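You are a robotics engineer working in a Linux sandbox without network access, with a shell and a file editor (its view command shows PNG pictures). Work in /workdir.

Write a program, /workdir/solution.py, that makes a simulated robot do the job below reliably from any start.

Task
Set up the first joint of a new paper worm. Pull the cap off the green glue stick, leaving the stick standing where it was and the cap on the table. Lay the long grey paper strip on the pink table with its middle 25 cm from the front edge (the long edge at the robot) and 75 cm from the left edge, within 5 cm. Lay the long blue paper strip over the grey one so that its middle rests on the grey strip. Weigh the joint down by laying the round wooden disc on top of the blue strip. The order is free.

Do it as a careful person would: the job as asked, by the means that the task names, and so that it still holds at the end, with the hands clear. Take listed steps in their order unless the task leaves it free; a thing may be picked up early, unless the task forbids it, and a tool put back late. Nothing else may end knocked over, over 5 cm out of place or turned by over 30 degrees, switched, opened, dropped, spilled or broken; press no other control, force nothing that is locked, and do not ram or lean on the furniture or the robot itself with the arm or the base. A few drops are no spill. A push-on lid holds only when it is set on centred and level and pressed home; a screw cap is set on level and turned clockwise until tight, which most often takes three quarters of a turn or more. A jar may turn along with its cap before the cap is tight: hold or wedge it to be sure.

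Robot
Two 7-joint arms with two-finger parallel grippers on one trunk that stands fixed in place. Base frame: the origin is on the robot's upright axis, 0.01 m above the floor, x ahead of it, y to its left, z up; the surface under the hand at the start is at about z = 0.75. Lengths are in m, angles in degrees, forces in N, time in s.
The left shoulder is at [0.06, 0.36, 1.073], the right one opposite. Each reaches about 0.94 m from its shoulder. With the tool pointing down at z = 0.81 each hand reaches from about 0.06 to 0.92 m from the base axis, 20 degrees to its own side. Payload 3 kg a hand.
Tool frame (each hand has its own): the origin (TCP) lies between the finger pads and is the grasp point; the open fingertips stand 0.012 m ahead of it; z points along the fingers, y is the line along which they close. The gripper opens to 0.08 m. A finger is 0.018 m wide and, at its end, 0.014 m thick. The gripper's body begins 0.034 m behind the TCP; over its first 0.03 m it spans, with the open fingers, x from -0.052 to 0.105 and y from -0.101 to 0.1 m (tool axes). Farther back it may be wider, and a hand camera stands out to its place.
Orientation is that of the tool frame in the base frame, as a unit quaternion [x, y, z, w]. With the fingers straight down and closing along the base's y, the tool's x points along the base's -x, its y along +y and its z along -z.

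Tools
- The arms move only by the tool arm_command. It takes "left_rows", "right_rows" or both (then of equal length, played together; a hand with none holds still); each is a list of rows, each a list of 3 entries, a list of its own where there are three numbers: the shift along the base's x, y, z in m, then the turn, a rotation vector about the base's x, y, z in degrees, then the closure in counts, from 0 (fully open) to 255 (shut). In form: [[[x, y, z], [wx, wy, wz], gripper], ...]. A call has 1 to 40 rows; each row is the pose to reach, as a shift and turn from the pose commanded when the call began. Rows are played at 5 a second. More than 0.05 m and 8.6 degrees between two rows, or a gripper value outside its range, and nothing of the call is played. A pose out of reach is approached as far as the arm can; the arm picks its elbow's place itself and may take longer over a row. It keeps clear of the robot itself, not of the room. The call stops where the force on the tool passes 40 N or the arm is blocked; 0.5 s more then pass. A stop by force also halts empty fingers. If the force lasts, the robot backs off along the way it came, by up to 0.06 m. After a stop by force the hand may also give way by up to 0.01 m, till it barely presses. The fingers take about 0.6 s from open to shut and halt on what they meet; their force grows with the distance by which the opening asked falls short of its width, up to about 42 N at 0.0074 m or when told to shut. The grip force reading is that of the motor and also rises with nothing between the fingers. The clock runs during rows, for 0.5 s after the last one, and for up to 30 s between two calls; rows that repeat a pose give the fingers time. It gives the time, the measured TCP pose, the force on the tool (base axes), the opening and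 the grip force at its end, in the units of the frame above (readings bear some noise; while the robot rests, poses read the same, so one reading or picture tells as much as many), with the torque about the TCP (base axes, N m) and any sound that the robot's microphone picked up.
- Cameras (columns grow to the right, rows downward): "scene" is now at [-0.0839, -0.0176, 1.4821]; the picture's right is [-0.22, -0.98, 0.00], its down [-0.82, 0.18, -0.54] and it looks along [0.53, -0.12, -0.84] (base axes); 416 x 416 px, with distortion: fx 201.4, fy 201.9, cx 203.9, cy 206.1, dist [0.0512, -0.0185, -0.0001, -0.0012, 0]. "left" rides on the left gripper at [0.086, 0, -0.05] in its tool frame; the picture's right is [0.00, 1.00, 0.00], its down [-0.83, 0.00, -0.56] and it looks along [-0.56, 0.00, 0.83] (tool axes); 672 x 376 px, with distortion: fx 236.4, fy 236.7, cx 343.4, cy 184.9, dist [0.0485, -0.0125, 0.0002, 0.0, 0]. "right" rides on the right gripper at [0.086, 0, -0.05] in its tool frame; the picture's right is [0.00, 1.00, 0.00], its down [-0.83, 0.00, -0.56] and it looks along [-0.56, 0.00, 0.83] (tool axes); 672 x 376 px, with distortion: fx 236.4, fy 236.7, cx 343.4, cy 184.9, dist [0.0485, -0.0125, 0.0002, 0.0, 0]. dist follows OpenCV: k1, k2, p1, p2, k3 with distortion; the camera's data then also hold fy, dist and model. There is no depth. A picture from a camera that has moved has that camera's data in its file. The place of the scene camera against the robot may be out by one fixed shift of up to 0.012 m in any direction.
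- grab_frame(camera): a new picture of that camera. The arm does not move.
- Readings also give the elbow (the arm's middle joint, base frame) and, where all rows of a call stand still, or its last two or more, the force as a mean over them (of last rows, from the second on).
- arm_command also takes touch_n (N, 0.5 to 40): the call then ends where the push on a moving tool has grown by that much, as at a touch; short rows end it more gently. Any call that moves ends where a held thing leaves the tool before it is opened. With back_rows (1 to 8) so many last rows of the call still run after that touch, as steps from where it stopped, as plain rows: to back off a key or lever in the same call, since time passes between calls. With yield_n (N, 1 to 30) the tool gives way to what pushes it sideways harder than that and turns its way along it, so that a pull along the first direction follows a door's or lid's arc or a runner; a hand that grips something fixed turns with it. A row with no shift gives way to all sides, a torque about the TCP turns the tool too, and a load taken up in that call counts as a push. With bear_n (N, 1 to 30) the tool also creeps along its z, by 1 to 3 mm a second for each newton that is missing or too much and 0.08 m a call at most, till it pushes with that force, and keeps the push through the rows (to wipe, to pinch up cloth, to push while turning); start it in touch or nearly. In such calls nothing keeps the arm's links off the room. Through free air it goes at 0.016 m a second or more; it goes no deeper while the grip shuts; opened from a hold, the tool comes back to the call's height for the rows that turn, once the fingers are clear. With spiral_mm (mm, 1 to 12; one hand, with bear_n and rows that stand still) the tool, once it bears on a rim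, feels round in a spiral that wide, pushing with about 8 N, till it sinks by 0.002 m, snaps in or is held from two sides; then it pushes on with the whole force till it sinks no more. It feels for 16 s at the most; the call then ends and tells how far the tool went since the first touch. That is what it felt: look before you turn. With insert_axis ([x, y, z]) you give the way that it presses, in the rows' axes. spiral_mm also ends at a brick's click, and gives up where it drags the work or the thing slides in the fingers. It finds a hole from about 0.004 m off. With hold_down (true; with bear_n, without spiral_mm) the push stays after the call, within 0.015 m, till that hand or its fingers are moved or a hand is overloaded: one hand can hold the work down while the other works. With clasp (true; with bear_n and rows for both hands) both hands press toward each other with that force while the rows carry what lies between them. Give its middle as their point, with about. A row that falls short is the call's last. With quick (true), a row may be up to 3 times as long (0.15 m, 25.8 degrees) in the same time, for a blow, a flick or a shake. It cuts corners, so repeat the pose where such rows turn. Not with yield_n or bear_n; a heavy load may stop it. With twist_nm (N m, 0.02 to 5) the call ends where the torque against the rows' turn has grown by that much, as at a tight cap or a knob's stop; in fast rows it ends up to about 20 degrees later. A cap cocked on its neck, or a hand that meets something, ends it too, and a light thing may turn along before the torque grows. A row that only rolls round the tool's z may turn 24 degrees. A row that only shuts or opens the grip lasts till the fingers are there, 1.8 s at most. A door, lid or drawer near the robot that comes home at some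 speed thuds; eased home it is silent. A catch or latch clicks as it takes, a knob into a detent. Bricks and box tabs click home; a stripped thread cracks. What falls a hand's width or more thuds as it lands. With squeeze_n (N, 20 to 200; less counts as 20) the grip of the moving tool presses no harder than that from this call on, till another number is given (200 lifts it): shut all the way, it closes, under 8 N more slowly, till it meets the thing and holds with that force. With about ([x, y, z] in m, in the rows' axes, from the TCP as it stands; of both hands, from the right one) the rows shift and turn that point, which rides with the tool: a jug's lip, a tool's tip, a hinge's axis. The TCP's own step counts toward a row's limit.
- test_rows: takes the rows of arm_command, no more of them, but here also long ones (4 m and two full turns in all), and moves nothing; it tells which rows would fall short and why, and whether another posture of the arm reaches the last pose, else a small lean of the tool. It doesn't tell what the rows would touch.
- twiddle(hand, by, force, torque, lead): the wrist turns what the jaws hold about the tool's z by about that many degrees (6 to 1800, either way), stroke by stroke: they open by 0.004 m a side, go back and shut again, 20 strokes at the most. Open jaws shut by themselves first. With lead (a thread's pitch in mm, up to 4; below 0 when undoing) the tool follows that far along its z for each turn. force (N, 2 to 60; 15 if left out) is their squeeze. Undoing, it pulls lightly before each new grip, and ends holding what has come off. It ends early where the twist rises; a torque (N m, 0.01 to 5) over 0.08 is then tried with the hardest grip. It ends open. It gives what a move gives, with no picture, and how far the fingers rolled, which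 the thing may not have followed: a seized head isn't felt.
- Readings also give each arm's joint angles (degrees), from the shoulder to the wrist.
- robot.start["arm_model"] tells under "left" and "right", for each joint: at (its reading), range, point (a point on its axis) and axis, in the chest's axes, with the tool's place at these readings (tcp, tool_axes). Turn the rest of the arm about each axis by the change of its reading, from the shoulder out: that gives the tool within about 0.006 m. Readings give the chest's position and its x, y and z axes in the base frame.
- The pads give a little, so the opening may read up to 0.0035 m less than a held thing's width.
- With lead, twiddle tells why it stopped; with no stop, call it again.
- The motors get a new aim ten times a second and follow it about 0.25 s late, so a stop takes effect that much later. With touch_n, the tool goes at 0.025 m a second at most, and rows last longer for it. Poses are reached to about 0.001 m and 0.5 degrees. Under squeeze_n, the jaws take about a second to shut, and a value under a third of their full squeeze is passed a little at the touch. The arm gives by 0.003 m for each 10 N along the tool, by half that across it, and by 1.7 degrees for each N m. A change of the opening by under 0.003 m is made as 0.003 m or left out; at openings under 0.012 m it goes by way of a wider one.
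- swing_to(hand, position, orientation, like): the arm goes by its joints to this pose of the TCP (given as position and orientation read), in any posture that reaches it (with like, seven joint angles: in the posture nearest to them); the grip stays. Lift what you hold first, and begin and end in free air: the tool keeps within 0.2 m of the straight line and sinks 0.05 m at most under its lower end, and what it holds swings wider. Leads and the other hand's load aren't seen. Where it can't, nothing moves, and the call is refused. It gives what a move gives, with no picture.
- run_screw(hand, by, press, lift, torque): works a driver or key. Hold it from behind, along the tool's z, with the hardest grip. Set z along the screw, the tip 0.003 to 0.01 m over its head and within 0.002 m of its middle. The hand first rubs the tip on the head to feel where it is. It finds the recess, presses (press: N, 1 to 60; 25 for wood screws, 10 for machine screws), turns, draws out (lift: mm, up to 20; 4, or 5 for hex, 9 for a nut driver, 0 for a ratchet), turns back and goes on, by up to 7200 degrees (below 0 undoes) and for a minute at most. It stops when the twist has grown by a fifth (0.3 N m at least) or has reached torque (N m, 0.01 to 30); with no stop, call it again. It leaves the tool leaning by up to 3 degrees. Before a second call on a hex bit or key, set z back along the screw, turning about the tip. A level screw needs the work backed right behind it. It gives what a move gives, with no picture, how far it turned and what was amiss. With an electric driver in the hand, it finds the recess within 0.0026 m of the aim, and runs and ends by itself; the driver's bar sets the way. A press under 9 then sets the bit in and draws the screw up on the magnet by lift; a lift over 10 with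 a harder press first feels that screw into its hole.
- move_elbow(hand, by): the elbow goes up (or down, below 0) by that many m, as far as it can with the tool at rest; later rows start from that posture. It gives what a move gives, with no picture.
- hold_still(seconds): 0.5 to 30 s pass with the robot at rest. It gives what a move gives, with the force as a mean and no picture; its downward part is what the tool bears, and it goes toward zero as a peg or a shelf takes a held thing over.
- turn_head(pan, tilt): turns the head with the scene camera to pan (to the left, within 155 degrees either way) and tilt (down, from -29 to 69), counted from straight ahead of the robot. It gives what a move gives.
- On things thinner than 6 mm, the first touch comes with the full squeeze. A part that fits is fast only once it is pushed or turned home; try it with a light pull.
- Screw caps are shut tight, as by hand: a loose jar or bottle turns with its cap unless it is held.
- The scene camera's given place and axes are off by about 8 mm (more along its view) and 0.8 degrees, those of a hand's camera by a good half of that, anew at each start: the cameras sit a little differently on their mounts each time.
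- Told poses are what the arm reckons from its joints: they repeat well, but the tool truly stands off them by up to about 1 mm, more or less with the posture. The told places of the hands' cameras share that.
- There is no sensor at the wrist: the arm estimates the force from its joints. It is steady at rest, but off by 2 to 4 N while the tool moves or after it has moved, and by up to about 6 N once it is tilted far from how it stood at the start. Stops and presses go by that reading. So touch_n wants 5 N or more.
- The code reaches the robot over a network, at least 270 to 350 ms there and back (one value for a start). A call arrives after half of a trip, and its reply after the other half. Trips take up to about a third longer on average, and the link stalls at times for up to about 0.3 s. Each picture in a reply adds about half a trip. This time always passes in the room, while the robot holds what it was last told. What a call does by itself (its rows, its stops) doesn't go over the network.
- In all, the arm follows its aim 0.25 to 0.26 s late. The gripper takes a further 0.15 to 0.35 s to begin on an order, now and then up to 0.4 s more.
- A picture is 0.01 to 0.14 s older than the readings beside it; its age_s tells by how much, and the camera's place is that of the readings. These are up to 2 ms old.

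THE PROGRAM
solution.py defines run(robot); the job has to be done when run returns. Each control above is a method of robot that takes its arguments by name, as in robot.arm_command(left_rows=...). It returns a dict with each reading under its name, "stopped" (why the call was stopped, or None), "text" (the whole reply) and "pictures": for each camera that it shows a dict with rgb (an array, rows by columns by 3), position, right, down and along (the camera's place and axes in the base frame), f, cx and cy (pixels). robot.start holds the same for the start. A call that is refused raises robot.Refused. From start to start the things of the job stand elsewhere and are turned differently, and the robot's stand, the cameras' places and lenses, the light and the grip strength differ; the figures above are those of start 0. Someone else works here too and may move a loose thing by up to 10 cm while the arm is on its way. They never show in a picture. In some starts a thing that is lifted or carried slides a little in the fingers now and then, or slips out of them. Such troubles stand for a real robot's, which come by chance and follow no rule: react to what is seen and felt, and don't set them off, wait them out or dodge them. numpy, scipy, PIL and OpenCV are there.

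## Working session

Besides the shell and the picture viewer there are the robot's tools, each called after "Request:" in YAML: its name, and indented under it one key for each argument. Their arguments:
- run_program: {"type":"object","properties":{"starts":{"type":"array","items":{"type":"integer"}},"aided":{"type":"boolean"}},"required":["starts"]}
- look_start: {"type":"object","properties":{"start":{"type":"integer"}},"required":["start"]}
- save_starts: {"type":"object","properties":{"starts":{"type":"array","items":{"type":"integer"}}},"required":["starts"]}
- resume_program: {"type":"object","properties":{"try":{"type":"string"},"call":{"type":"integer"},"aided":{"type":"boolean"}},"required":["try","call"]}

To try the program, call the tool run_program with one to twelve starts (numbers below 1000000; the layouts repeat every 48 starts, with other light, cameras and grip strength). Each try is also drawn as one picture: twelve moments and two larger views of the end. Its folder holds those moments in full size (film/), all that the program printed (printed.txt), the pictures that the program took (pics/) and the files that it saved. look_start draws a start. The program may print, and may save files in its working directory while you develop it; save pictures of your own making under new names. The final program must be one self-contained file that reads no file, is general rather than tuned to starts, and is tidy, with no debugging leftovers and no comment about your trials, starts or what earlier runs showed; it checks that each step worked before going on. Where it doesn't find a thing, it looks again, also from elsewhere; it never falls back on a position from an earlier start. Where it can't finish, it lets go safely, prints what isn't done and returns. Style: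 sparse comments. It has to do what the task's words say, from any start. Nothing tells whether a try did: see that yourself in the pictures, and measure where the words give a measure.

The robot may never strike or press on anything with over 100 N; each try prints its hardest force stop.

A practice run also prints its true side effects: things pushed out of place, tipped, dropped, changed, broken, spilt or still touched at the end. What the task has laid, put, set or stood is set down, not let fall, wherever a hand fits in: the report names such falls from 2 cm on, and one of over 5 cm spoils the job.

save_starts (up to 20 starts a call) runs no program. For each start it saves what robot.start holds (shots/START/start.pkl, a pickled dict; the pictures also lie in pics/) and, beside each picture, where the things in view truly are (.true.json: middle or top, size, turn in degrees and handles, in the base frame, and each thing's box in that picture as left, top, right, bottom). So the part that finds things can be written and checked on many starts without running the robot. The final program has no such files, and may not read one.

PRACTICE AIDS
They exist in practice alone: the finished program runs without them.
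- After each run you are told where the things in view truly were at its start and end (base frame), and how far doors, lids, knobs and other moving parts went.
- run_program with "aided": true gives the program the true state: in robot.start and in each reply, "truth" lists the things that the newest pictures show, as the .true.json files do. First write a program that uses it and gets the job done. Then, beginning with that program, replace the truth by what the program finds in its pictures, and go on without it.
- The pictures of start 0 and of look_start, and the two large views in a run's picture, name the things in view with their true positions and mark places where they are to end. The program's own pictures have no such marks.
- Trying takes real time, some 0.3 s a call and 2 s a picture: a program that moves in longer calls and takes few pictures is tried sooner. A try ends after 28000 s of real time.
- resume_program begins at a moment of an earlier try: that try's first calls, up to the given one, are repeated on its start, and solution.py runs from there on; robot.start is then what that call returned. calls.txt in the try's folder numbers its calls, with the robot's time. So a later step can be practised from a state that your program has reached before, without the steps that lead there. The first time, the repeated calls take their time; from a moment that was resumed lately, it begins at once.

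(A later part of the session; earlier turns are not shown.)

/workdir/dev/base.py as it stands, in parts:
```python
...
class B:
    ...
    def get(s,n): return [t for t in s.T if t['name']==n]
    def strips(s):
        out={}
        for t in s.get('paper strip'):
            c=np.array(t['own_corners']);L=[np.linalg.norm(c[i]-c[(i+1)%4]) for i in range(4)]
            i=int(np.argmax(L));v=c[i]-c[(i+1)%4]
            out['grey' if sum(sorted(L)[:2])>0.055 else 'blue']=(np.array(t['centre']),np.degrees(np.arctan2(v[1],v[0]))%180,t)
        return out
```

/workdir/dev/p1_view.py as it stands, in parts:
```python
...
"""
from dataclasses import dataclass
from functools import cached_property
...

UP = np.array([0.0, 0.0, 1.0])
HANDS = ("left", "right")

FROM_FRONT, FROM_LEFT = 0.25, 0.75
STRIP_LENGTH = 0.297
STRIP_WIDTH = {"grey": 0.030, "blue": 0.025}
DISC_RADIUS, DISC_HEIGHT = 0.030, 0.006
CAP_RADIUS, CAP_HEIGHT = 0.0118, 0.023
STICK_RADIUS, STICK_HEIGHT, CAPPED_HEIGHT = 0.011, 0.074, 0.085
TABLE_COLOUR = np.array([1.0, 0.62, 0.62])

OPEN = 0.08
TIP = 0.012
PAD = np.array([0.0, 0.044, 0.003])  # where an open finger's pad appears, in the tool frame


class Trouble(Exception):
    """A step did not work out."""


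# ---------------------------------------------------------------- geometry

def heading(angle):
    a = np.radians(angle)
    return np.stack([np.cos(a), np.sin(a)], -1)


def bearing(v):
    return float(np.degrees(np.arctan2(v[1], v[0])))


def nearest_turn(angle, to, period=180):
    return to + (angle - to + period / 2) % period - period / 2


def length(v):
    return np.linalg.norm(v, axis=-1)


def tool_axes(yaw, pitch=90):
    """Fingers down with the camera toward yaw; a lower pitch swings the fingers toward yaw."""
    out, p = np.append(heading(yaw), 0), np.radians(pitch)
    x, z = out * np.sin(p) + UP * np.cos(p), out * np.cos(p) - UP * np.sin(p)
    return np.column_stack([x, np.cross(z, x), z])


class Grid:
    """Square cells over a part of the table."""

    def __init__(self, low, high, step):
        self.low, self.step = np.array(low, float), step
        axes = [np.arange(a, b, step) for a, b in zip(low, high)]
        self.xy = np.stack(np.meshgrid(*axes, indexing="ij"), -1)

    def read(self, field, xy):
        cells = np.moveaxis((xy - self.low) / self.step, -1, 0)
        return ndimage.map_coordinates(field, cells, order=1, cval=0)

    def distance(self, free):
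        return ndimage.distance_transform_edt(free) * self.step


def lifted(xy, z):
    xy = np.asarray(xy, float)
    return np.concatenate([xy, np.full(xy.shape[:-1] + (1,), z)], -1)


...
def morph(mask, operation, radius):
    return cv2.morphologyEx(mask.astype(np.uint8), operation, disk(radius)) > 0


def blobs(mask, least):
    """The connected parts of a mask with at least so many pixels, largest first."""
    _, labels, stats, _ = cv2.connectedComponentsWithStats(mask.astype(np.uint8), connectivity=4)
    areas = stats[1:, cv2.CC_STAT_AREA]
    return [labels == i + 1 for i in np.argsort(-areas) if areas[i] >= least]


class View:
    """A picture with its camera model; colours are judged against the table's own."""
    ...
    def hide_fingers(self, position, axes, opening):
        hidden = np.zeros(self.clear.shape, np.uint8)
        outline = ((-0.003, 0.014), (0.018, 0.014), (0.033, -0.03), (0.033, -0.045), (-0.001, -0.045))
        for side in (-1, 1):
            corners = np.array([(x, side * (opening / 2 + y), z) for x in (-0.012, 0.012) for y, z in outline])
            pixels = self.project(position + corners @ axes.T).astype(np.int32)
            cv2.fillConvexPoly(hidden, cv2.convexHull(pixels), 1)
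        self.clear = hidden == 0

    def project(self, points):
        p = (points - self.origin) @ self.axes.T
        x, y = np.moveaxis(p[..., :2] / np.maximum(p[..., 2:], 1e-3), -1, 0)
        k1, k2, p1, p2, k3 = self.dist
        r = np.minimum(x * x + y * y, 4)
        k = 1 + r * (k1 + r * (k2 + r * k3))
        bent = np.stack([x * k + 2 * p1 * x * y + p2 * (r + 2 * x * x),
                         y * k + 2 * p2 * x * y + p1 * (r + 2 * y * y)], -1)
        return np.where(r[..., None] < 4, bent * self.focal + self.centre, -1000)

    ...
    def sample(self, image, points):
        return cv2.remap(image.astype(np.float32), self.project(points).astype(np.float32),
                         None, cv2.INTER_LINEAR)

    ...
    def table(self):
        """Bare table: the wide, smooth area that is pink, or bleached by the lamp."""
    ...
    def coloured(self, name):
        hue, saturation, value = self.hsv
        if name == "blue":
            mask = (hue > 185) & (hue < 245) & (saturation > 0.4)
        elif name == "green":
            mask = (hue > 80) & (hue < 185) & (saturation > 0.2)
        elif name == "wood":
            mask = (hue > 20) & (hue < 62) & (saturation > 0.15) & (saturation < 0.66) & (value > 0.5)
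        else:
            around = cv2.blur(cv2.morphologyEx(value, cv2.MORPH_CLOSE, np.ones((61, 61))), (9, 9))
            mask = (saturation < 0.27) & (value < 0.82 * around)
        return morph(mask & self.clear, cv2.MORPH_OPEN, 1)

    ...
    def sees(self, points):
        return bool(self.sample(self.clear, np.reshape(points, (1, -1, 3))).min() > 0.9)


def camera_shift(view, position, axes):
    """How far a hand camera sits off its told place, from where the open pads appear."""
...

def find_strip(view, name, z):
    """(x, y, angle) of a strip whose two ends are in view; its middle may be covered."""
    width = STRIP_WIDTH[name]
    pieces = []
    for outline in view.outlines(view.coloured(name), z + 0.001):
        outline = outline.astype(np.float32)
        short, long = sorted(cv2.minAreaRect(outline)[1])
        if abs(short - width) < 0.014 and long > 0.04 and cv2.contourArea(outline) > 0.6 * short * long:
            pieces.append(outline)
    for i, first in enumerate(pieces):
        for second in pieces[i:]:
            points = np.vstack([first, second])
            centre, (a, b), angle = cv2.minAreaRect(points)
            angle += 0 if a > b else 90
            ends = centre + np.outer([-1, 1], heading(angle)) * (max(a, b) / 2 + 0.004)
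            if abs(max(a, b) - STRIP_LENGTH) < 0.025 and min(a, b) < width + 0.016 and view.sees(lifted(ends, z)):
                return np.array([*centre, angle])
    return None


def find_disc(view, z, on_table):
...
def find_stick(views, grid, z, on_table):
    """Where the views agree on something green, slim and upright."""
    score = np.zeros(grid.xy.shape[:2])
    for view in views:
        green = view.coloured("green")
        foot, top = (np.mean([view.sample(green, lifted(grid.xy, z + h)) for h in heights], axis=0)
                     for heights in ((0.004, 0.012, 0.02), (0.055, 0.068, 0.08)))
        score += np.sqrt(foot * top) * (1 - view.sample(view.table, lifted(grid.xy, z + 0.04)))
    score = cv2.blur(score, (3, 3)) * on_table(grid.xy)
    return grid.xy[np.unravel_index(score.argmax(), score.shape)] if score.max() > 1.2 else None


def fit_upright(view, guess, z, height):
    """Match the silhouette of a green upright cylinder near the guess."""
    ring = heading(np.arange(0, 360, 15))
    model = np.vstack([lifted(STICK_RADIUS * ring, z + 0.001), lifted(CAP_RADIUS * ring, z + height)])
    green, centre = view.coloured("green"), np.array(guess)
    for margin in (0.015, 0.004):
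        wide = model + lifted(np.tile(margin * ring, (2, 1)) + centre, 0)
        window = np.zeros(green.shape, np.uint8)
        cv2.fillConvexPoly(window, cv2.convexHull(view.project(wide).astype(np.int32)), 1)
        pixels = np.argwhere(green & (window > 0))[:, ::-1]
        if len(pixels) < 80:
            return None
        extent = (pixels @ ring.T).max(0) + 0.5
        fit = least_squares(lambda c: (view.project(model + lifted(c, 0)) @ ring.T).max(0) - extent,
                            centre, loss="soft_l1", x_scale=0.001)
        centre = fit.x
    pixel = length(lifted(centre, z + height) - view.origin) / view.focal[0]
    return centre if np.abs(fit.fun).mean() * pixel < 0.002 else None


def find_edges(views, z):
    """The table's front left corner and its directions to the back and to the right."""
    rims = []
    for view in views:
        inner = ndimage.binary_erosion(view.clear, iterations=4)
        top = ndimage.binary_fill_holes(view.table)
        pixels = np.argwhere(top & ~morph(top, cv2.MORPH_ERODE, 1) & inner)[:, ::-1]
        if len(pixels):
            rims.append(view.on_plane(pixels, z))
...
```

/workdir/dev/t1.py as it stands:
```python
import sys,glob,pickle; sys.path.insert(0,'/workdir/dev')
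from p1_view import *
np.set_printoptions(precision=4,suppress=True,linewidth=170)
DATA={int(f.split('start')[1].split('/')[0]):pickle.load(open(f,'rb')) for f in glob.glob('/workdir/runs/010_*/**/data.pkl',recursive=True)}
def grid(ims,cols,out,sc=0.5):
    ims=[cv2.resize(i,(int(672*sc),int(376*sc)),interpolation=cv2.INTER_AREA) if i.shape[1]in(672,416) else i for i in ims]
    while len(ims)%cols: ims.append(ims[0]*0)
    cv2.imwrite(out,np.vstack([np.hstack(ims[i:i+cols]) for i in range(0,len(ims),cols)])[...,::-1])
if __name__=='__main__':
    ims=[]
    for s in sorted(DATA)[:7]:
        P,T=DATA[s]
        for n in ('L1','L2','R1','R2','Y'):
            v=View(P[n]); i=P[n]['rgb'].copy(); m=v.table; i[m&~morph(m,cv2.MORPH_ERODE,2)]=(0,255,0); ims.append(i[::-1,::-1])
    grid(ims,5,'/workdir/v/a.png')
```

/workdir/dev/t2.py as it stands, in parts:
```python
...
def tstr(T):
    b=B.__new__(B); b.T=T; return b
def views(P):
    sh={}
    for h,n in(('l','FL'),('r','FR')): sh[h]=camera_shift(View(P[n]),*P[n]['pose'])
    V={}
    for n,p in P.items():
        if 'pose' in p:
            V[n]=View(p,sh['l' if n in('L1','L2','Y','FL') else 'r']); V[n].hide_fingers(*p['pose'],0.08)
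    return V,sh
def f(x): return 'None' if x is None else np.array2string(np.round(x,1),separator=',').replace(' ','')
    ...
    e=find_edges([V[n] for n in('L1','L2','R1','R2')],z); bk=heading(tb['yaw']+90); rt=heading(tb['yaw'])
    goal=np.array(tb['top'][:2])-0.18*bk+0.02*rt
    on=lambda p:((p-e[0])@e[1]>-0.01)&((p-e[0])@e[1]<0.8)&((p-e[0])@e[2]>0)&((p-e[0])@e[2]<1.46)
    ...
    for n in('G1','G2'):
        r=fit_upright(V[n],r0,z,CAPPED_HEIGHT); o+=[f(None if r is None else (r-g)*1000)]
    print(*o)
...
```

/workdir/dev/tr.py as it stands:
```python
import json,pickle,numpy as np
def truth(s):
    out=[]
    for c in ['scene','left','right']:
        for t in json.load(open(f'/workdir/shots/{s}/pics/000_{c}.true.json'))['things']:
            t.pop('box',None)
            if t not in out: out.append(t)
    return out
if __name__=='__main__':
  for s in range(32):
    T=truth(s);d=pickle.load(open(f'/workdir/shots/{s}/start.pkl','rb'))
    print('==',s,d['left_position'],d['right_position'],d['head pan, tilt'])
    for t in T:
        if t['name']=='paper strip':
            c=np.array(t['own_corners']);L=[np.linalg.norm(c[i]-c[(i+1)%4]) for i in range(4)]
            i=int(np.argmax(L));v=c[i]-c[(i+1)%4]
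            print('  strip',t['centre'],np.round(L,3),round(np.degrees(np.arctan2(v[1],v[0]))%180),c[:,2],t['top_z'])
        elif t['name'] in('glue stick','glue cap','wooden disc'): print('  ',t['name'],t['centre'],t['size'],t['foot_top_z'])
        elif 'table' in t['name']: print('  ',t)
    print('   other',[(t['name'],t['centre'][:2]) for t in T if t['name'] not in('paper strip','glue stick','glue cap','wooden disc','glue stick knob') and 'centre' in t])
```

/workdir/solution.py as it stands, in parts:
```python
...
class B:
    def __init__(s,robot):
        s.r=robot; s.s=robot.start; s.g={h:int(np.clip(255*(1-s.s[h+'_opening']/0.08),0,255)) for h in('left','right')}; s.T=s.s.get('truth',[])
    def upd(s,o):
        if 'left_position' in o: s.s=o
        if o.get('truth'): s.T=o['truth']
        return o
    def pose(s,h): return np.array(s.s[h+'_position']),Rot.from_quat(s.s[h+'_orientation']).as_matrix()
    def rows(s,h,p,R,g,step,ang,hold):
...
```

```bash
cd /workdir; cat > dev/t3.py <<'E'
from t2 import *
from tr import truth; from sheet import P as SP
R={}
sets=list(DATA.values())+[({k:v for k,v in SP(s)['pictures'].items() if k!='scene'},truth(s)) for s in range(32)]
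for P,T in sets:
    b=tstr(T); S=b.strips(); g=np.array(b.get('glue cap')[0]['centre'])
    pts={'cap':g+[0,0,0.004],'foot':g-[0,0,.055],'disc':b.get('wooden disc')[0]['centre'],'grey':S['grey'][0],'blue':S['blue'][0],'yel':b.get('paper circle')[0]['centre']}
    for n,p in P.items():
        if n.startswith('s_') or n[0]=='F': continue
        v=View(p)
        if 'pose' in p: v.hide_fingers(*p['pose'],0.08)
        else: v.clear[255:]=False
        raw=cv2.split(cv2.cvtColor(v.rgb/255,cv2.COLOR_RGB2HSV)); raw=[nearest_turn(raw[0],100,360),*raw[1:]]
        for k,q in pts.items():
            q=np.array(q,float)
            if v.sees(q) and length(q-v.origin)<0.5:
                u=v.project(q).round().astype(int); R.setdefault(k,[]).append([c[u[1],u[0]] for c in (*v.hsv,*raw)])
np.set_printoptions(precision=2)
for k,a in R.items(): print(k,len(a),*np.percentile(a,[2,10,50,90,98],axis=0).T[:5])
E
python3 dev/t3.py
```

```text
cap 61 [115.82 150.49 162.79 178.7  186.46] [0.24 0.31 0.4  0.46 0.49] [0.49 0.63 0.75 0.83 0.86] [105.74 139.1  155.78 164.88 168.14] [0.29 0.36 0.42 0.47 0.52]
disc 42 [23.16 25.52 31.03 35.72 38.27] [0.3  0.31 0.39 0.46 0.47] [0.84 0.98 1.1  1.21 1.31] [29.7  31.4  38.25 42.37 46.36] [0.32 0.34 0.43 0.48 0.53]
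foot 52 [-18.48  -1.15  22.84 137.79 186.46] [0.05 0.1  0.16 0.27 0.33] [0.45 0.59 0.79 0.97 1.04] [  0.78  22.23  42.9  132.26 162.63] [0.08 0.12 0.21 0.3  0.37]
blue 64 [199.85 201.64 206.24 213.37 215.55] [0.69 0.84 0.96 1.   1.  ] [0.78 0.84 1.   1.12 1.39] [197.78 199.96 203.32 208.44 210.64] [0.65 0.83 0.96 1.   1.  ]
yel 41 [43.28 43.71 46.3  49.54 51.72] [0.74 0.77 0.82 0.86 0.89] [0.94 1.02 1.14 1.22 1.29] [43.08 45.3  48.66 54.53 54.83] [0.76 0.77 0.83 0.88 0.9 ]
grey 28 [-74.29 -70.27 -49.67 274.87 279.08] [0.14 0.15 0.18 0.25 0.28] [0.6  0.61 0.69 0.77 0.85] [-75.88 -73.25 -49.14 -19.42 126.8 ] [0.09 0.1  0.16 0.2  0.21]
```

```bash
cd /workdir; python3 - <<'E'
s=open('dev/p1_view.py').read()
s=s.replace('''        foot, top = (np.mean([view.sample(green, lifted(grid.xy, z + h)) for h in heights], axis=0)
                     for heights in ((0.004, 0.012, 0.02), (0.055, 0.068, 0.08)))
''','''        toward = view.origin[:2] - grid.xy
        skin = grid.xy + STICK_RADIUS * toward / (length(toward)[..., None] + 1e-6)
        foot, top = (np.mean([view.sample(green, lifted(skin, z + h)) for h in heights], axis=0)
                     for heights in ((0.005, 0.016, 0.024), (0.056, 0.068, 0.08)))
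''').replace('score += np.sqrt(foot * top) * (1','score += (0.4 * foot + 0.6 * top) * (1')
s=s.replace('(hue > 185) & (hue < 245) & (saturation > 0.4)','(hue > 190) & (hue < 245) & (saturation > 0.45)')
s=s.replace('(hue > 80) & (hue < 185) & (saturation > 0.2)','(hue > 75) & (hue < 195) & (saturation > 0.13) & (saturation < 0.8)')
s=s.replace('(hue > 20) & (hue < 62)','(hue > 17) & (hue < 62)')
s=s.replace('''            mask = (saturation < 0.27) & (value < 0.82 * around)''','''            mask = (saturation < np.where((hue < -25) | (hue > 245), 0.4, 0.25)) & (value < 0.82 * around)''')
open('dev/p1_view.py','w').write(s)
E
time python3 dev/t2.py
```

```text
Traceback (most recent call last):
  File "/workdir/dev/t2.py", line 30, in <module>
    r0=find_stick([V[n] for n in('L1','L2','R1','R2')],Grid((0.1,-0.9),(1.25,1),0.004),z,on); o+=['st',f((r0-g)*1000)]
                                                                                                          ~~^~
TypeError: unsupported operand type(s) for -: 'NoneType' and 'list'

real	0m1.025s
user	0m1.035s
sys	0m0.219s
```

```bash
cd /workdir; cat > dev/t4.py <<'E'
from t2 import *
for s in (0,2,3):
    P,T=DATA[s]; V,sh=views(P); tb=tstr(T).get('pink craft table')[0]
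    print(sh,find_edges([V[n] for n in('L1','L2','R1','R2')],tb['top'][2]))
    for n in ('L1','L2','R1','R2'): print(n,V[n].table.mean(),V[n].clear.mean(),V[n].coloured('green').sum(),end='; ')
    print()
E
python3 dev/t4.py
```

```text
{'l': array([0.    , 0.005 , 0.0067]), 'r': array([-0.0071,  0.0008,  0.0001])} (array([0.3564, 0.7518]), array([ 0.998 , -0.0638]), array([-0.0638, -0.998 ]))
L1 0.06512791286727457 0.38751029002026344 0; L2 0.2977100747213779 0.3860221947821682 146; R1 0.20390070921985815 0.5990493604356636 0; R2 0.29969684017223913 0.5949452254305978 412; 
{'l': array([ 0.0004,  0.0007, -0.0048]), 'r': array([-0.0006,  0.0043,  0.0017])} (array([0.1679, 0.8373]), array([0.995 , 0.0994]), array([ 0.0994, -0.995 ]))
L1 0.42629575101317124 0.8798323518237082 47; L2 0.6740873543566362 0.8798204787234043 1094; R1 0.281811993414387 0.39762221377912865 0; R2 0.3114947441742654 0.3952436360182371 408; 
{'l': array([-0.0002,  0.0045,  0.0148]), 'r': array([ 0.0008, -0.0015, -0.0036])} None
L1 0.11953837386018237 0.3815618667679838 0; L2 0.2635669959473151 0.36752786220871325 121; R1 0.627920782674772 0.8767532611448835 212; R2 0.566006522289767 0.8811423505572442 478; 
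```

```bash
cd /workdir; python3 - <<'E'
s=open('dev/p1_view.py').read()
s=s.replace('np.where(r[..., None] < 4, bent * self.focal + self.centre, -1000)','np.clip(bent * self.focal + self.centre, -5000, 5000)')
open('dev/p1_view.py','w').write(s)
E
python3 dev/t2.py; cat > dev/t4.py <<'E'
from t2 import *
ims=[]
for s in (0,2,3,4,5,9):
  for n in('FL','FR'):
    P,T=DATA[s]; V,sh=views(P); v=V[n]; i=P[n]['rgb'].copy(); p,R=P[n]['pose']
    i[v.clear&~morph(v.clear,cv2.MORPH_ERODE,1)]=(0,255,0)
    for sd in(-1,1):
        cv2.circle(i,tuple(v.project(p+R@(PAD*[1,sd,1])).astype(int)),3,(255,255,0),-1)
    ims.append(i[::-1,::-1][:150,110:540])
grid(ims,3,'/workdir/v/a.png')
E
python3 dev/t4.py
```

```text
0 goal [-15.7,17.] gL2 [395.7,64.1,-72.1] gY [-2.3,2.4,-0.1] bL2 [-1.1,5.7,0.5] bB [1.7,0.2,-0.7] dR1 [2.9,2.2] dD [2.4,0.7] st [6.,3.] None None
2 goal [-18.7,14.3] gL2 [0.9,-0.3,-0.3] gY [-1.9,1.2,-0.7] bL2 [-1.8,1.2,0.3] bB [-0.8,0.2,-0.] dR1 [2.2,2.8] dD [2.,1.8] st [1.,1.] None None
3 goal [-19.,11.2] gL2 [-3.9,2.7,0.4] gY [-2.5,1.9,-0.1] bL2 [-0.9,5.4,0.5] bB [0.2,-0.9,0.4] dR1 [1.7,-1.] dD [2.1,-0.5] st [2.,3.] None None
4 goal [-17.2,23.5] gL2 [1.3,-1.2,0.1] gY [-0.5,1.1,0.1] bL2 [3.,-0.5,0.4] bB [0.5,-1.7,-0.4] dR1 [0.4,-4.2] dD [2.,-1.2] st [6.,-2.] None None
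5 goal [-14.4,24.4] gL2 [2.4,-3.3,0.] gY [-0.1,0.8,-0.1] bL2 [2.7,-3.2,0.1] bB [0.1,-2.,0.3] dR1 [3.5,-2.1] dD [2.5,0.2] st [4.,-2.] None None
9 goal [-18.3,25.] gL2 [4.2,-3.3,-0.3] gY [-0.8,2.9,-1.2] bL2 [0.6,-2.6,-1.] bB [-1.,-0.2,0.5] dR1 [-2.7,-3.5] dD [1.2,-0.1] st [-1.,0.] None None
10 goal [-13.1,6.4] gL2 [389.7,45.6,-73.5] gY [0.2,-0.7,-0.9] bL2 [-6.,-3.8,0.5] bB [1.8,0.4,0.3] dR1 [3.9,1.9] dD [2.5,0.5] st [1.,-1.] None None
18 goal [-19.7,3.8] gL2 [-9.3,0.,-0.4] gY [-2.2,-0.1,-0.1] bL2 [-7.2,3.2,0.9] bB [-0.1,0.6,0.2] dR1 [-1.5,-1.] dD [1.6,1.2] st [1.,1.] None None
21 goal [-14.9,27.2] gL2 [408.,48.5,-74.2] gY [-3.2,4.1,-1.2] bL2 [0.5,3.9,-1.1] bB [0.3,-1.4,0.2] dR1 [3.3,-1.3] dD [3.1,-0.9] st [4.,3.] None None
23 goal [-18.6,19.] gL2 [2.6,-3.5,-0.8] gY [-0.4,1.7,-0.9] bL2 [-0.4,-1.7,-0.1] bB [-1.2,0.1,0.] dR1 [-0.2,-1.6] dD [1.4,0.5] st [-2.,-1.] None None
28 goal [-16.6,9.8] gL2 [-8.6,2.3,-0.6] gY [-3.9,0.2,-1.] bL2 [-9.5,6.9,0.2] bB [-1.5,-1.,0.4] dR1 [1.8,-5.] dD [1.,-0.7] st [3.,-2.] None None
31 goal [-15.9,10.6] gL2 [-4.,1.6,0.1] gY [-1.6,2.5,-0.1] bL2 [-3.9,4.3,0.7] bB [-0.9,1.4,0.7] dR1 [-3.4,-0.2] dD [0.5,0.9] st [-1.,2.] None [-0.2,0.3]
[-0.0009  0.0011  0.0033] [0.0028 0.0028 0.0058]
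```

View /workdir/v/a.png

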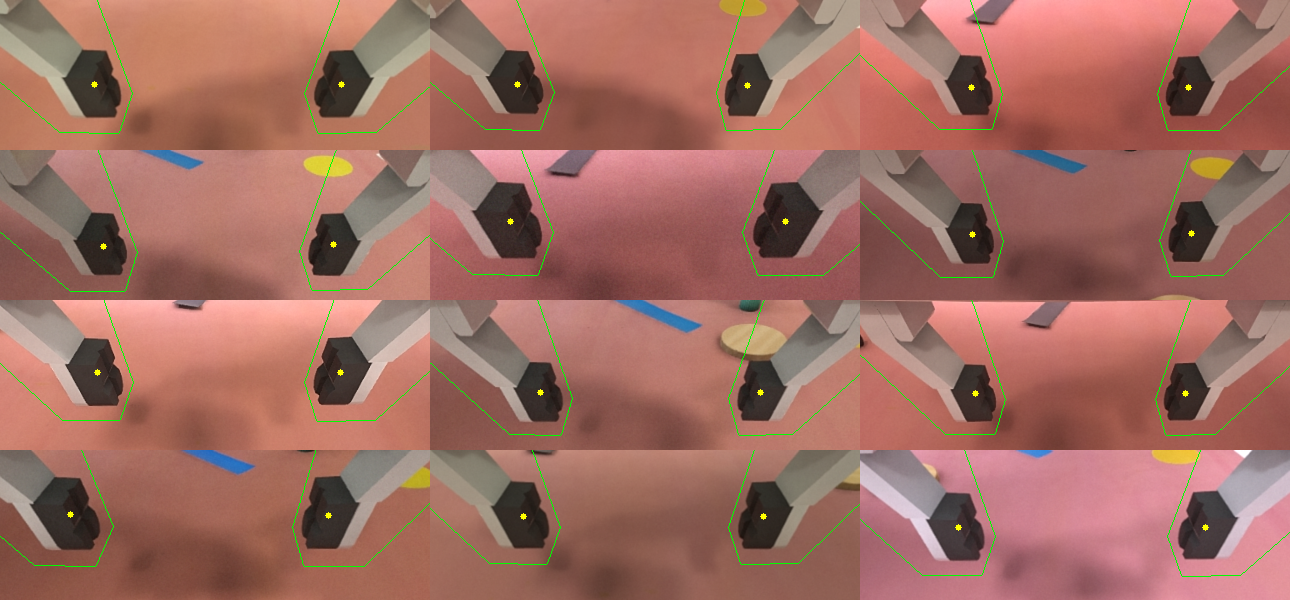

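```bash
cd /workdir; sed -i 's/-0.18\*bk+0.02\*rt/-0.2*bk/' dev/t2.py; cat > dev/t4.py <<'E'
from t2 import *
ims=[]
for s in (0,2,3,4,5,9):
  for n in('G1','G2'):
    P,T=DATA[s]; V,sh=views(P); v=V[n]; i=P[n]['rgb'].copy(); g=np.array(tstr(T).get('glue cap')[0]['centre']); z=tstr(T).get('pink craft table')[0]['top'][2]
    m=v.coloured('green'); i[m&~morph(m,cv2.MORPH_ERODE,1)]=(0,255,0)
    ring = heading(np.arange(0, 360, 15))
    for u in v.project(np.vstack([lifted(g[:2]+STICK_RADIUS * ring, z + 0.001), lifted(g[:2]+CAP_RADIUS * ring, z + CAPPED_HEIGHT)])).round().astype(int): i[u[1],u[0]]=255
    c=v.project(g-[0,0,.02]).astype(int); i=np.pad(i,((100,100),(100,100),(0,0)))
    ims.append(cv2.resize(i[c[1]+10:c[1]+190,c[0]+50:c[0]+150],None,fx=2,fy=2))
grid(ims,6,'/workdir/v/a.png')
E
python3 dev/t4.py
```

```text
(no output)
```

View /workdir/v/a.png

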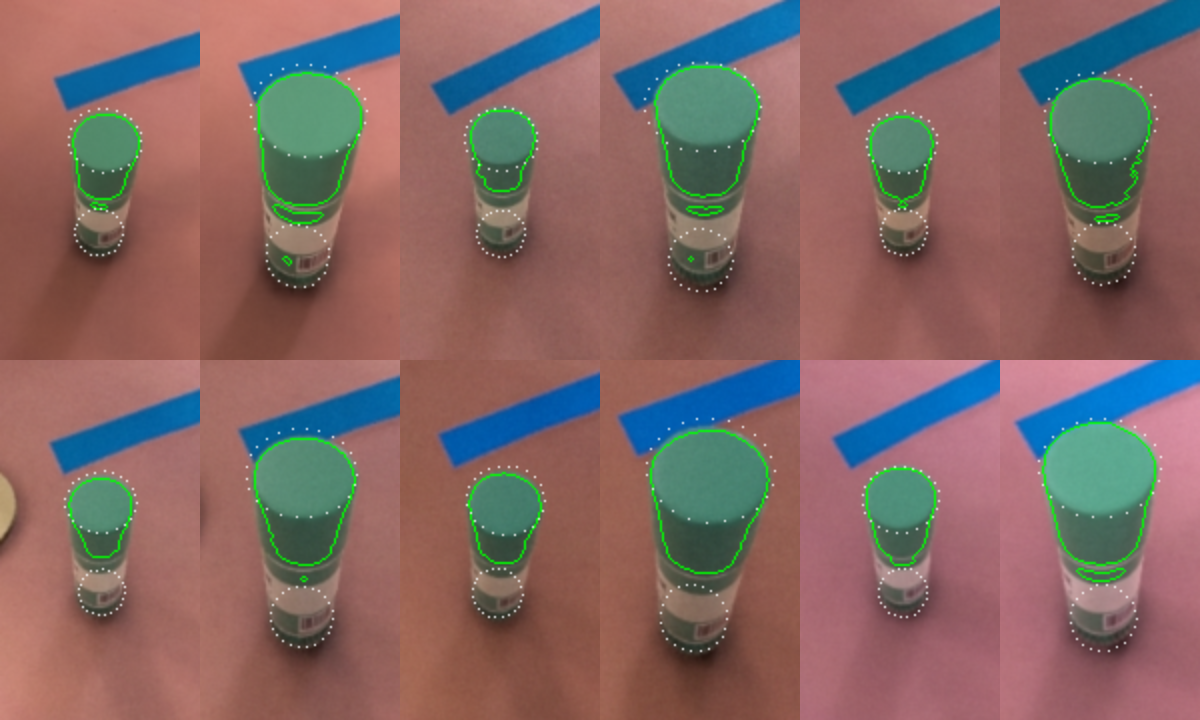

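```bash
cd /workdir; python3 - <<'E'
s=open('dev/p1_view.py').read()
a=s.index('def fit_upright'); b=s.index('def find_edges')
s=s[:a]+'''def fit_cap(view, guess, top):
    """Centre of the upright cap near the guess, from the free side of its upper rim."""
    ring = heading(np.arange(0, 360, 15))
    green, centre = view.coloured("green"), np.array(guess)

    def rim(xy, z, radius=CAP_RADIUS):
        return view.project(lifted(xy + radius * ring, z))

    for margin in (0.015, 0.004):
        window = np.zeros(green.shape, np.uint8)
        cv2.fillConvexPoly(window, rim(centre, top, CAP_RADIUS + margin).astype(np.int32), 1)
        parts = blobs(green & (window > 0), 80)
        if not parts:
            return None
        free = ring[ring @ (rim(centre, top) - rim(centre, top - 0.01)).mean(0) > -0.5]
        extent = (np.argwhere(parts[0])[:, ::-1] @ free.T).max(0) + 1.5
        fit = least_squares(lambda c: (rim(c, top) @ free.T).max(0) - extent, centre, loss="soft_l1", x_scale=0.001)
        centre = fit.x
    pixel = length(lifted(centre, top) - view.origin) / view.focal[0]
    filled = view.sample(green, lifted(centre + CAP_RADIUS / 2 * ring, top)[None]).mean()
    return centre if filled > 0.7 and np.abs(fit.fun).mean() * pixel < 0.0015 else None


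'''+s[b:]
s=s.replace('def find_strip(view, name, z):','def find_strip(view, name, z, on_table):')
s=s.replace('''            if abs(max(a, b) - STRIP_LENGTH) < 0.025 and min(a, b) < width + 0.016 and view.sees(lifted(ends, z)):
''','''            fits = abs(max(a, b) - STRIP_LENGTH) < 0.025 and min(a, b) < width + 0.016
            if fits and view.sees(lifted(ends, z)) and on_table(np.array(centre)):
''')
s=s.replace('(saturation > 0.13) & (saturation < 0.8)','(saturation > 0.1) & (saturation < 0.8)')
s=s.replace('((-0.003, 0.014), (0.018, 0.014), (0.033, -0.03), (0.033, -0.045), (-0.001, -0.045))','((-0.002, 0.013), (0.016, 0.013), (0.031, -0.03), (0.031, -0.045), (0, -0.045))').replace('for x in (-0.012, 0.012)','for x in (-0.011, 0.011)')
open('dev/p1_view.py','w').write(s)
s=open('dev/t2.py').read().replace('k,z); o','k,z,on); o').replace('fit_upright(V[n],r0,z,CAPPED_HEIGHT)','fit_cap(V[n],r0,z+CAPPED_HEIGHT)')
open('dev/t2.py','w').write(s)
E
cat > dev/t4.py <<'E'
from t2 import *
for pad in ((0,0.044,0.003),(0.001,0.045,0.002),(0.002,0.045,0.003),(0.002,0.0455,0.002)):
  p1_view.PAD[:]=pad; E=[];SH=[]
  for s in DATA:
    P,T=DATA[s]; b=tstr(T); z=b.get('pink craft table')[0]['top'][2]; V,sh=views(P); SH+=list(sh.values())
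    D=b.get('wooden disc')[0]['centre'][:2]; g=np.array(b.get('glue cap')[0]['centre'][:2]); on=lambda p:np.ones(p.shape[:-1],bool)
    E.append(np.r_[find_disc(V['D'],z,on)-D,fit_cap(V['G1'],g+.005,z+CAPPED_HEIGHT)-g,fit_cap(V['G2'],g+.005,z+CAPPED_HEIGHT)-g,(find_strip(V['Y'],'grey',z,on)-b.strips()['grey'][0])[:2]]*1000)
  print(pad,f(np.mean(E,0)),f(np.std(E,0)),f(np.mean(SH,0)*1000))
E
python3 dev/t4.py
cat > dev/p2_job.py <<'E'


# ---------------------------------------------------------------- free room

def strip_ends(strip):
    return strip[:2] + np.outer([-1, 1], heading(strip[2])) * STRIP_LENGTH / 2


def in_strip(strip, xy):
    """Coordinates along and across a strip, from its middle."""
    return (xy - strip[:2]) @ heading(strip[2]), (xy - strip[:2]) @ heading(strip[2] + 90)


def placed(shape, poses):
    """Centres of a shape's circles (ahead, aside, radius) at the poses (x, y, yaw)."""
    poses = np.asarray(poses, float)[..., None, :]
    return poses[..., :2] + shape[:, :1] * heading(poses[..., 2]) + shape[:, 1:2] * heading(poses[..., 2] + 90)


def strip_shape(aside=0.0):
    return np.array([(0, aside + y, 0.017) for y in np.linspace(-0.138, 0.138, 17)])


def along_route(route, count=16):
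    route = np.asarray(route, float)
    share = np.linspace(0, 1, count)[:, None]
    legs = route[..., :-1, None, :] * (1 - share) + route[..., 1:, None, :] * share
    return legs.reshape(route.shape[:-2] + (-1, 3))


class Table:
    """The table top with its loose things, and the room between them."""

    def __init__(self, views, z):
        edges = find_edges(views, z)
        if edges is None:
            raise Trouble("the table's edges are not in sight")
        self.z = z
        self.corner, self.back, self.right = edges
        self.goal = self.corner + FROM_FRONT * self.back + FROM_LEFT * self.right
        self.grid = Grid((0.05, -0.95), (1.25, 1.05), 0.004)
        self.things = {}
        for name in ("grey", "blue", "disc"):
            found = [(self.find(view, name), view) for view in views]
            found = [(length(lifted(at[:2], z) - view.origin), at) for at, view in found if at is not None]
            if found:
                self.things[name] = min(found, key=lambda pair: pair[0])[1]

        # a place is free if any camera sees bare table through it
        xy = self.grid.xy
        low, high = (np.max([view.sample(view.table, lifted(xy, z + h)) for view in views], axis=0) > 0.5
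                     for h in (0, 0.032))
        low |= self.things_gap(xy, self.things) < 0.012
        low = morph(low, cv2.MORPH_CLOSE, 1) & self.holds(xy, 0)
        high = morph(high | low | ((xy - self.corner) @ self.back < 0.05), cv2.MORPH_CLOSE, 1)
        self.low, self.high = self.grid.distance(low), self.grid.distance(high)

    def holds(self, xy, margin=0.02):
        depth, side = (xy - self.corner) @ self.back, (xy - self.corner) @ self.right
        return (depth > -margin) & (depth < WORK_DEPTH) & (side > 0) & (side < TABLE_WIDTH)

    def find(self, view, name):
        if name == "disc":
            return find_disc(view, self.z, self.holds)
        return find_strip(view, name, self.z, self.holds)

    def things_gap(self, xy, names):
        gap = np.ones(xy.shape[:-1])
        for name in set(names) & set(self.things):
            at = self.things[name]
            if name == "disc":
                gap = np.minimum(gap, length(xy - at) - DISC_RADIUS)
            else:
                outside = np.abs(np.stack(in_strip(at, xy), -1)) - [STRIP_LENGTH / 2, STRIP_WIDTH[name] / 2]
                gap = np.minimum(gap, length(np.maximum(outside, 0)))
        return gap

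    def floor_gap(self, shape, poses, avoid=("grey", "blue", "disc")):
        """Clearance of a shape on the table top."""
        xy = placed(shape, poses)
        return (np.minimum(self.grid.read(self.low, xy), self.things_gap(xy, avoid)) - shape[:, 2]).min(-1)

    def air_gap(self, shape, poses):
        """Clearance of a shape from the things that stand tall."""
        return (self.grid.read(self.high, placed(shape, poses)) - shape[:, 2]).min(-1)

    def route(self, start, end, shape=None, avoid=()):
        """A short way for a low hand, and what it slides, that keeps its distance; or None."""
        random = np.random.default_rng(0)

        def rate(routes):
            poses = along_route(routes)
            gap = self.air_gap(HAND_SHAPE, poses)
            if shape is not None:
                gap = np.minimum(gap, self.floor_gap(shape, poses, avoid))
            steps = length(np.diff(poses, axis=1) * [1, 1, 0.002])
            least = min(0.004, gap[0, 0] - 0.003, gap[0, -1] - 0.003)
            cost = (steps * (1 + (np.maximum(0.035 - gap[:, 1:], 0) / 0.01) ** 2)).sum(1)
            return cost + 100 * (gap.min(1) < least)

        best = np.linspace(start, end, 4)
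        for spread in (0.1, 0.06, 0.03, 0.015):
            routes = np.repeat(best[None], 300, axis=0)
            routes[1:, 1:3] += random.normal(size=(299, 2, 3)) * [spread, spread, 250 * spread]
            cost = rate(routes)
            best = routes[cost.argmin()]
        return best if cost.min() < 100 else None

    def spots(self, near, yaw):
        """Poses all over the table, nearest first."""
        xy = self.grid.xy[::3, ::3].reshape(-1, 2)
        xy = xy[self.holds(xy)]
        return lifted(xy[np.argsort(length(xy - near))], yaw)


# ---------------------------------------------------------------- arms

class Arm:
    """One arm; its poses are (x, y, z, yaw, pitch) as in tool_axes."""

    def __init__(self, robot, name):
        self.robot, self.name = robot, name
        self.side = 1 if name == "left" else -1
        self.shoulder = np.array([0.06, 0.36 * self.side])
        self.reply = robot.start
        self.camera_shift = np.zeros(3)
        self.closure = self.counts(self.opening)
        self.aim = self.measured()
        self.pose = np.append(self.aim[0], [bearing(self.aim[1][:, 0]) % 360, 90])

    @staticmethod
    def counts(opening):
        return int(np.clip(round(255 * (1 - opening / OPEN)), 0, 255))

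    @property
    def opening(self):
        return self.reply[self.name + "_opening"]

    @property
    def height(self):
        return self.reply[self.name + "_position"][2]

    def measured(self):
        return (np.array(self.reply[self.name + "_position"]),
                Rotation.from_quat(self.reply[self.name + "_orientation"]).as_matrix())

    def stretch(self, xy):
        return length(np.asarray(xy)[..., :2] - self.shoulder)

    def easy_yaw(self, xy):
        return 180 + bearing(xy[:2] - self.shoulder) - 20 * self.side

    def rows(self, poses):
        position, axes = self.aim
        turns = [Rotation.from_matrix(tool_axes(*p[3:]) @ axes.T).as_rotvec(degrees=True) for p in poses]
        return {self.name + "_rows": [[(p[:3] - position).tolist(), turn.tolist(), self.closure]
                                      for p, turn in zip(poses, turns)]}

    def steps(self, poses, step, turn):
        path = [self.pose]
        for pose in np.array(poses, float):
            change = pose - path[-1]
            count = int(np.ceil(max(length(change[:3]) / step, length(change[3:]) / turn, 0.5)))
            path += list(np.linspace(path[-1], pose, count + 1)[1:])
        return path[1:]

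    def reaches(self, *poses):
        try:
            reply = self.robot.test_rows(**self.rows(self.steps(poses, 0.15, 30)))
        except self.robot.Refused:
            return False
        return "every row is in reach" in reply["text"]

    def play(self, *poses, step=0.04, turn=8.0, **options):
        """Go through the poses; returns why the arm stopped early, or None."""
        path = self.steps(poses, step, turn)
        for first in range(0, len(path), 40):
            part = path[first:first + 40]
            self.reply = self.robot.arm_command(**self.rows(part), **options)
            stopped = self.reply["stopped"]
            position, axes = self.measured()
            if stopped:
                line = np.array(self.steps(part, 0.0003, 0.5))
                errors = length(line[:, :3] - position) + [0.01 * np.abs(tool_axes(*p[3:]) - axes).max() for p in line]
                self.pose = line[errors.argmin()]
            else:
                self.pose = part[-1]
            self.aim = self.pose[:3], tool_axes(*self.pose[3:])
            if "the measured one" in self.reply["text"] or (stopped and "row's line" not in stopped):
                self.pose, self.aim = np.append(position, self.pose[3:]), (position, axes)
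            if stopped:
                return stopped
        return None

    def go(self, *poses, **options):
        stopped = self.play(*poses, **options)
        if stopped or length(self.measured()[0] - np.array(poses[-1][:3])) > 0.012:
            raise Trouble(f"the {self.name} hand did not arrive ({stopped or 'out of reach'})")

    def at_height(self, z):
        return np.array([*self.pose[:2], z, *self.pose[3:]])

    def feel_down(self, lowest):
        """Sink until something is felt, no lower than given; tells whether it was."""
        return self.play(self.at_height(lowest), step=0.003, touch_n=6) is not None

    def grip(self, opening, force=200):
        self.closure = self.counts(opening)
        self.play(*[self.pose] * (3 if opening == 0 else 2), squeeze_n=force)
        return self.opening

    def snapshot(self):
        reply = self.robot.grab_frame(camera=self.name)
        if self.name + "_position" in reply:
            self.reply = reply
        return reply["pictures"][self.name], self.measured(), self.opening

    def view(self, snapshot=None):
        picture, pose, opening = snapshot or self.snapshot()
        view = View(picture, self.camera_shift)
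        view.hide_fingers(*pose, opening)
        return view


# ---------------------------------------------------------------- the job

class Job:
    def __init__(self, robot):
        self.robot = robot
        self.arms = self.left, self.right = Arm(robot, "left"), Arm(robot, "right")
        self.z = ROUGH_TABLE_Z
        self.table = self.views = self.stick = self.entry = None
        self.blue_on_top = self.uncapped = self.cap_down = False

    @property
    def things(self):
        return self.table.things

    # getting about

    def way_to(self, arm, pose):
        safe = self.z + TRAVEL_HEIGHT
        way = [arm.at_height(safe)] if arm.pose[2] < safe - 0.005 else []
        if pose[2] < safe - 0.005:
            way.append((*pose[:2], safe, *pose[3:]))
        return way + [pose]

    def park(self, arm):
        middle = self.table.goal[1] if self.table else 0
        pose = (0.33, middle + 0.42 * arm.side, self.z + 0.28, 180, 90)
        if length(arm.pose[:3] - pose[:3]) > 0.03:
            arm.go(*self.way_to(arm, pose))

    def hover(self, arm, pose):
        self.park(self.right if arm is self.left else self.left)
        arm.closure = 0
        arm.go(*self.way_to(arm, (*pose[:2], self.z + TRAVEL_HEIGHT, pose[2], 90)))

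    def nearer_arm(self, *places):
        return min(self.arms, key=lambda arm: max(arm.stretch(xy) for xy in places))

    def let_go(self):
        """Open the hands and lift them clear; what they hold is put down first."""
        for arm in self.arms:
            try:
                if arm.closure == 255 and arm.opening > 0.01:
                    arm.feel_down(self.z + TIP)
                if arm.closure:
                    arm.grip(OPEN)
                if arm.pose[2] < self.z + TRAVEL_HEIGHT:
                    arm.play(arm.at_height(self.z + TRAVEL_HEIGHT), step=0.02)
            except self.robot.Refused as refusal:
                print("could not lift the hand:", refusal)

    # looking

    def tour(self, turn):
        """Pictures from all round; each turn takes them from other places."""
        change = np.array([(0, 0, 0, 0, 0), (-0.04, -0.06, 0.04, -14, 0), (0.04, 0.04, 0.02, 12, -4)][turn % 3])
        shots = []
        for side, pose in SURVEY:
            arm = self.left if side == "left" else self.right
            other = self.right if arm is self.left else self.left
            if length(other.pose[:2] - pose[:2]) < 0.3 and self.table:
                self.park(other)
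            arm.closure = 0
            arm.play(*self.way_to(arm, pose + change), pose + change)
            shots.append((arm, arm.snapshot()))
        return shots

    def survey(self, shots=(), needed=("grey", "blue", "disc"), turn=0):
        shots, missing = list(shots), "the table"
        for attempt in range(3):
            if attempt or not shots:
                shots += self.tour(turn + attempt)
            self.views = [arm.view(shot) for arm, shot in shots]
            try:
                self.table = Table(self.views, self.z)
            except Trouble:
                continue
            missing = ", ".join(name for name in needed if name not in self.things)
            if not missing:
                return shots
        raise Trouble("not found: " + missing)

    def calibrate(self):
        """Feel the table's height and find how each hand camera sits."""
        heights = []
        for arm in self.arms:
            spots = self.table.spots(self.table.goal + [-0.08, 0.2 * arm.side], 180)
            roomy = (self.table.floor_gap(FINGER_SHAPE, spots) > 0.06) & (self.table.air_gap(HAND_SHAPE, spots) > 0.06)
            roomy &= (spots[:, 1] - self.table.goal[1]) * arm.side > 0.15
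            if not roomy.any():
                raise Trouble("no bare place to feel the table")
            for spot in spots[roomy][:300:100]:
                arm.go(*self.way_to(arm, (*spot[:2], ROUGH_TABLE_Z + 0.07, 180, 90)))
                picture, pose, _ = arm.snapshot()
                shift = camera_shift(View(picture), *pose)
                if shift is not None:
                    arm.camera_shift = shift
                    break
            for _ in range(4):
                before = arm.height
                if not arm.feel_down(ROUGH_TABLE_Z - 0.04):
                    raise Trouble("the table was not felt")
                if before - arm.height < 0.002:
                    break
            heights.append(arm.height - TIP)
            arm.go(arm.at_height(arm.height + TRAVEL_HEIGHT))
        self.z = min(np.mean(heights), min(heights) + 0.001)

    def look(self, arm, *names):
        """Measure the named things afresh and note others that have moved; tells whether any has."""
        moved = False
        for rise in (0, 0.09):
            if rise:
                arm.go(arm.at_height(arm.pose[2] + rise))
            view, wanted, names = arm.view(), names, []
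            for name, before in self.things.items():
                at = self.table.find(view, name)
                if at is None:
                    names += [name] * (name in wanted)
                    continue
                shifted = length(at[:2] - before[:2]) > 0.02
                moved |= shifted
                if shifted or name in wanted:
                    self.things[name] = at
            if not names:
                return moved
        raise Trouble("lost sight of: " + ", ".join(names))

    # the strips

    def hold_on_strip(self, name, goal):
        """The arm, its first and last pose and the strip's shape in it, to slide a strip to a goal."""
        strip = self.things[name]
        goal = np.append(goal[:2], nearest_turn(goal[2], strip[2]))
        others = [other for other in self.things if other != name]
        options = []
        for arm in self.arms:
            for offset in np.linspace(-0.085, 0.085, 11):
                poses = np.array([[*(at[:2] + offset * heading(at[2])), at[2] - 90] for at in (strip, goal)])
                flips = round((arm.easy_yaw(poses.mean(0)) - poses[:, 2].mean()) / 180)
                poses[:, 2] += 180 * flips
                stretch = arm.stretch(poses).max()
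                gap = min(self.table.air_gap(HAND_SHAPE, poses).min(),
                          self.table.floor_gap(FINGER_SHAPE, poses[0], others))
                cost = abs(offset) + 0.3 * stretch + 5 * max(stretch - EASY_REACH, 0) + 5 * max(0.025 - gap, 0)
                if stretch < FULL_REACH and gap > 0.003:
                    options.append((cost, arm, *poses, strip_shape(offset if flips % 2 else -offset)))
        return min(options, key=lambda option: option[0])[1:] if options else None

    def plan_slide(self, name, goal, avoid):
        hold = self.hold_on_strip(name, goal)
        if hold is None:
            return None
        arm, start, end, shape = hold
        route = self.table.route(start, end, shape, avoid)
        return None if route is None else Slide(arm, route, shape)

    def press(self, arm, name, pose):
        """Set both open fingertips on a strip and bear on it lightly."""
        above = (*pose[:2], self.z + TIP + 0.012, pose[2], 90)
        arm.go((*pose[:2], self.z + TRAVEL_HEIGHT, pose[2], 90), above, above, step=0.03)
        under = pose[:2] + np.outer(np.linspace(-0.025, 0.025, 9), heading(pose[2] + 90))
        view = arm.view()
        if view.sample(view.coloured(name) | ~view.table, lifted(under, self.z)[None]).mean() < 0.8:
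            raise Trouble(f"the {name} strip is not under the fingers")
        for _ in range(2):
            if arm.feel_down(self.z + TIP - 0.008) and arm.height < self.z + TIP + 0.0035:
                arm.go(arm.at_height(arm.height - PRESS_DEPTH), step=0.002)
                return
        raise Trouble(f"the fingers did not come down on the {name} strip")

    def drag(self, arm, route, step):
        arm.go(*[(x, y, arm.pose[2], yaw, 90) for x, y, yaw in route], step=step, turn=4)

    def rise(self, arm):
        arm.go(arm.at_height(arm.height + 0.012), step=0.006)
        arm.go(arm.at_height(self.z + TRAVEL_HEIGHT))

    def slide(self, name, goal, avoid):
        for looked in (False, True):
            plan = self.plan_slide(name, goal, avoid)
            if plan is None:
                raise Trouble(f"no free way for the {name} strip")
            if not looked or length(plan.arm.pose[:2] - plan.route[0, :2]) > 0.05:
                self.hover(plan.arm, plan.route[0])
                if self.look(plan.arm, name):
                    return
        self.press(plan.arm, name, plan.route[0])
        self.drag(plan.arm, plan.route[1:], 0.015)
        self.rise(plan.arm)
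        self.look(plan.arm, name)

    def bridge(self):
        """Arch the blue strip, run it along the grey one and let it down on the middle."""
        arm = self.nearer_arm(self.things["blue"], self.things["grey"])

        def hold():
            blue = self.things["blue"]
            return np.append(blue[:2], nearest_turn(blue[2] + 90, yaw))

        yaw = arm.easy_yaw(self.things["blue"])
        yaw = hold()[2]
        self.hover(arm, hold())
        if self.look(arm, "blue", "grey") or not self.lined_up():
            return
        grey, start = self.things["grey"], hold()
        yaw = nearest_turn(grey[2], start[2])
        self.press(arm, "blue", start)
        self.drag(arm, [(*(grey[:2] + in_strip(grey, start[:2])[0] * heading(grey[2])), yaw)], 0.005)
        arm.grip(ARCH_OPENING)
        view = arm.view()
        if view.sample(view.coloured("blue"), lifted([[arm.pose[:2] - 0.005 * heading(yaw)]], self.z + 0.014)) < 0.5:
            raise Trouble("the blue strip did not arch")
        self.drag(arm, [(*grey[:2], yaw)], 0.01)
        arm.grip(OPEN)
        self.rise(arm)
        self.look(arm, "blue", "grey")

    def lined_up(self):
        """Whether the blue strip lies square to the grey one, on it or just off its end."""
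        grey, blue = self.things["grey"], self.things["blue"]
        along, across = in_strip(grey, blue[:2])
        square = abs(nearest_turn(blue[2] - grey[2], 90) - 90) < 15
        return square and abs(along) < RUN_UP + 0.025 and abs(across) < (0.02 if abs(along) > 0.168 else 0.011)

    def grey_laid(self):
        return length(self.things["grey"][:2] - self.table.goal) < 0.025

    def blue_laid(self):
        along, across = in_strip(self.things["grey"], self.things["blue"][:2])
        return abs(along) < 0.04 and abs(across) < 0.011

    def disc_laid(self):
        return length(self.things["disc"] - self.things["blue"][:2]) < 0.009

    def plan_joint(self):
        """Where the grey strip goes, where the blue one waits off its end, and their ways there."""
        grey, blue = self.things["grey"], self.things["blue"]
        settled = self.grey_laid()
        middle = grey[:2] if settled else self.table.goal
        options = []
        for angle in grey[2] + np.arange(0, 360, 6):
            stays = settled and abs(nearest_turn(angle - grey[2], 0)) < 1
            wait = np.append(middle + RUN_UP * heading(angle), angle + 90)
            run = along_route([(*wait[:2], angle), (*middle, angle)])
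            arm = self.nearer_arm(wait, middle)
            hand = run + [0, 0, nearest_turn(angle, arm.easy_yaw(wait)) - angle]
            gap = min(self.table.floor_gap(strip_shape(), run, ()).min(), self.table.air_gap(HAND_SHAPE, hand).min(),
                      1 if stays else self.table.floor_gap(strip_shape(), (*middle, angle + 90), ["blue"]))
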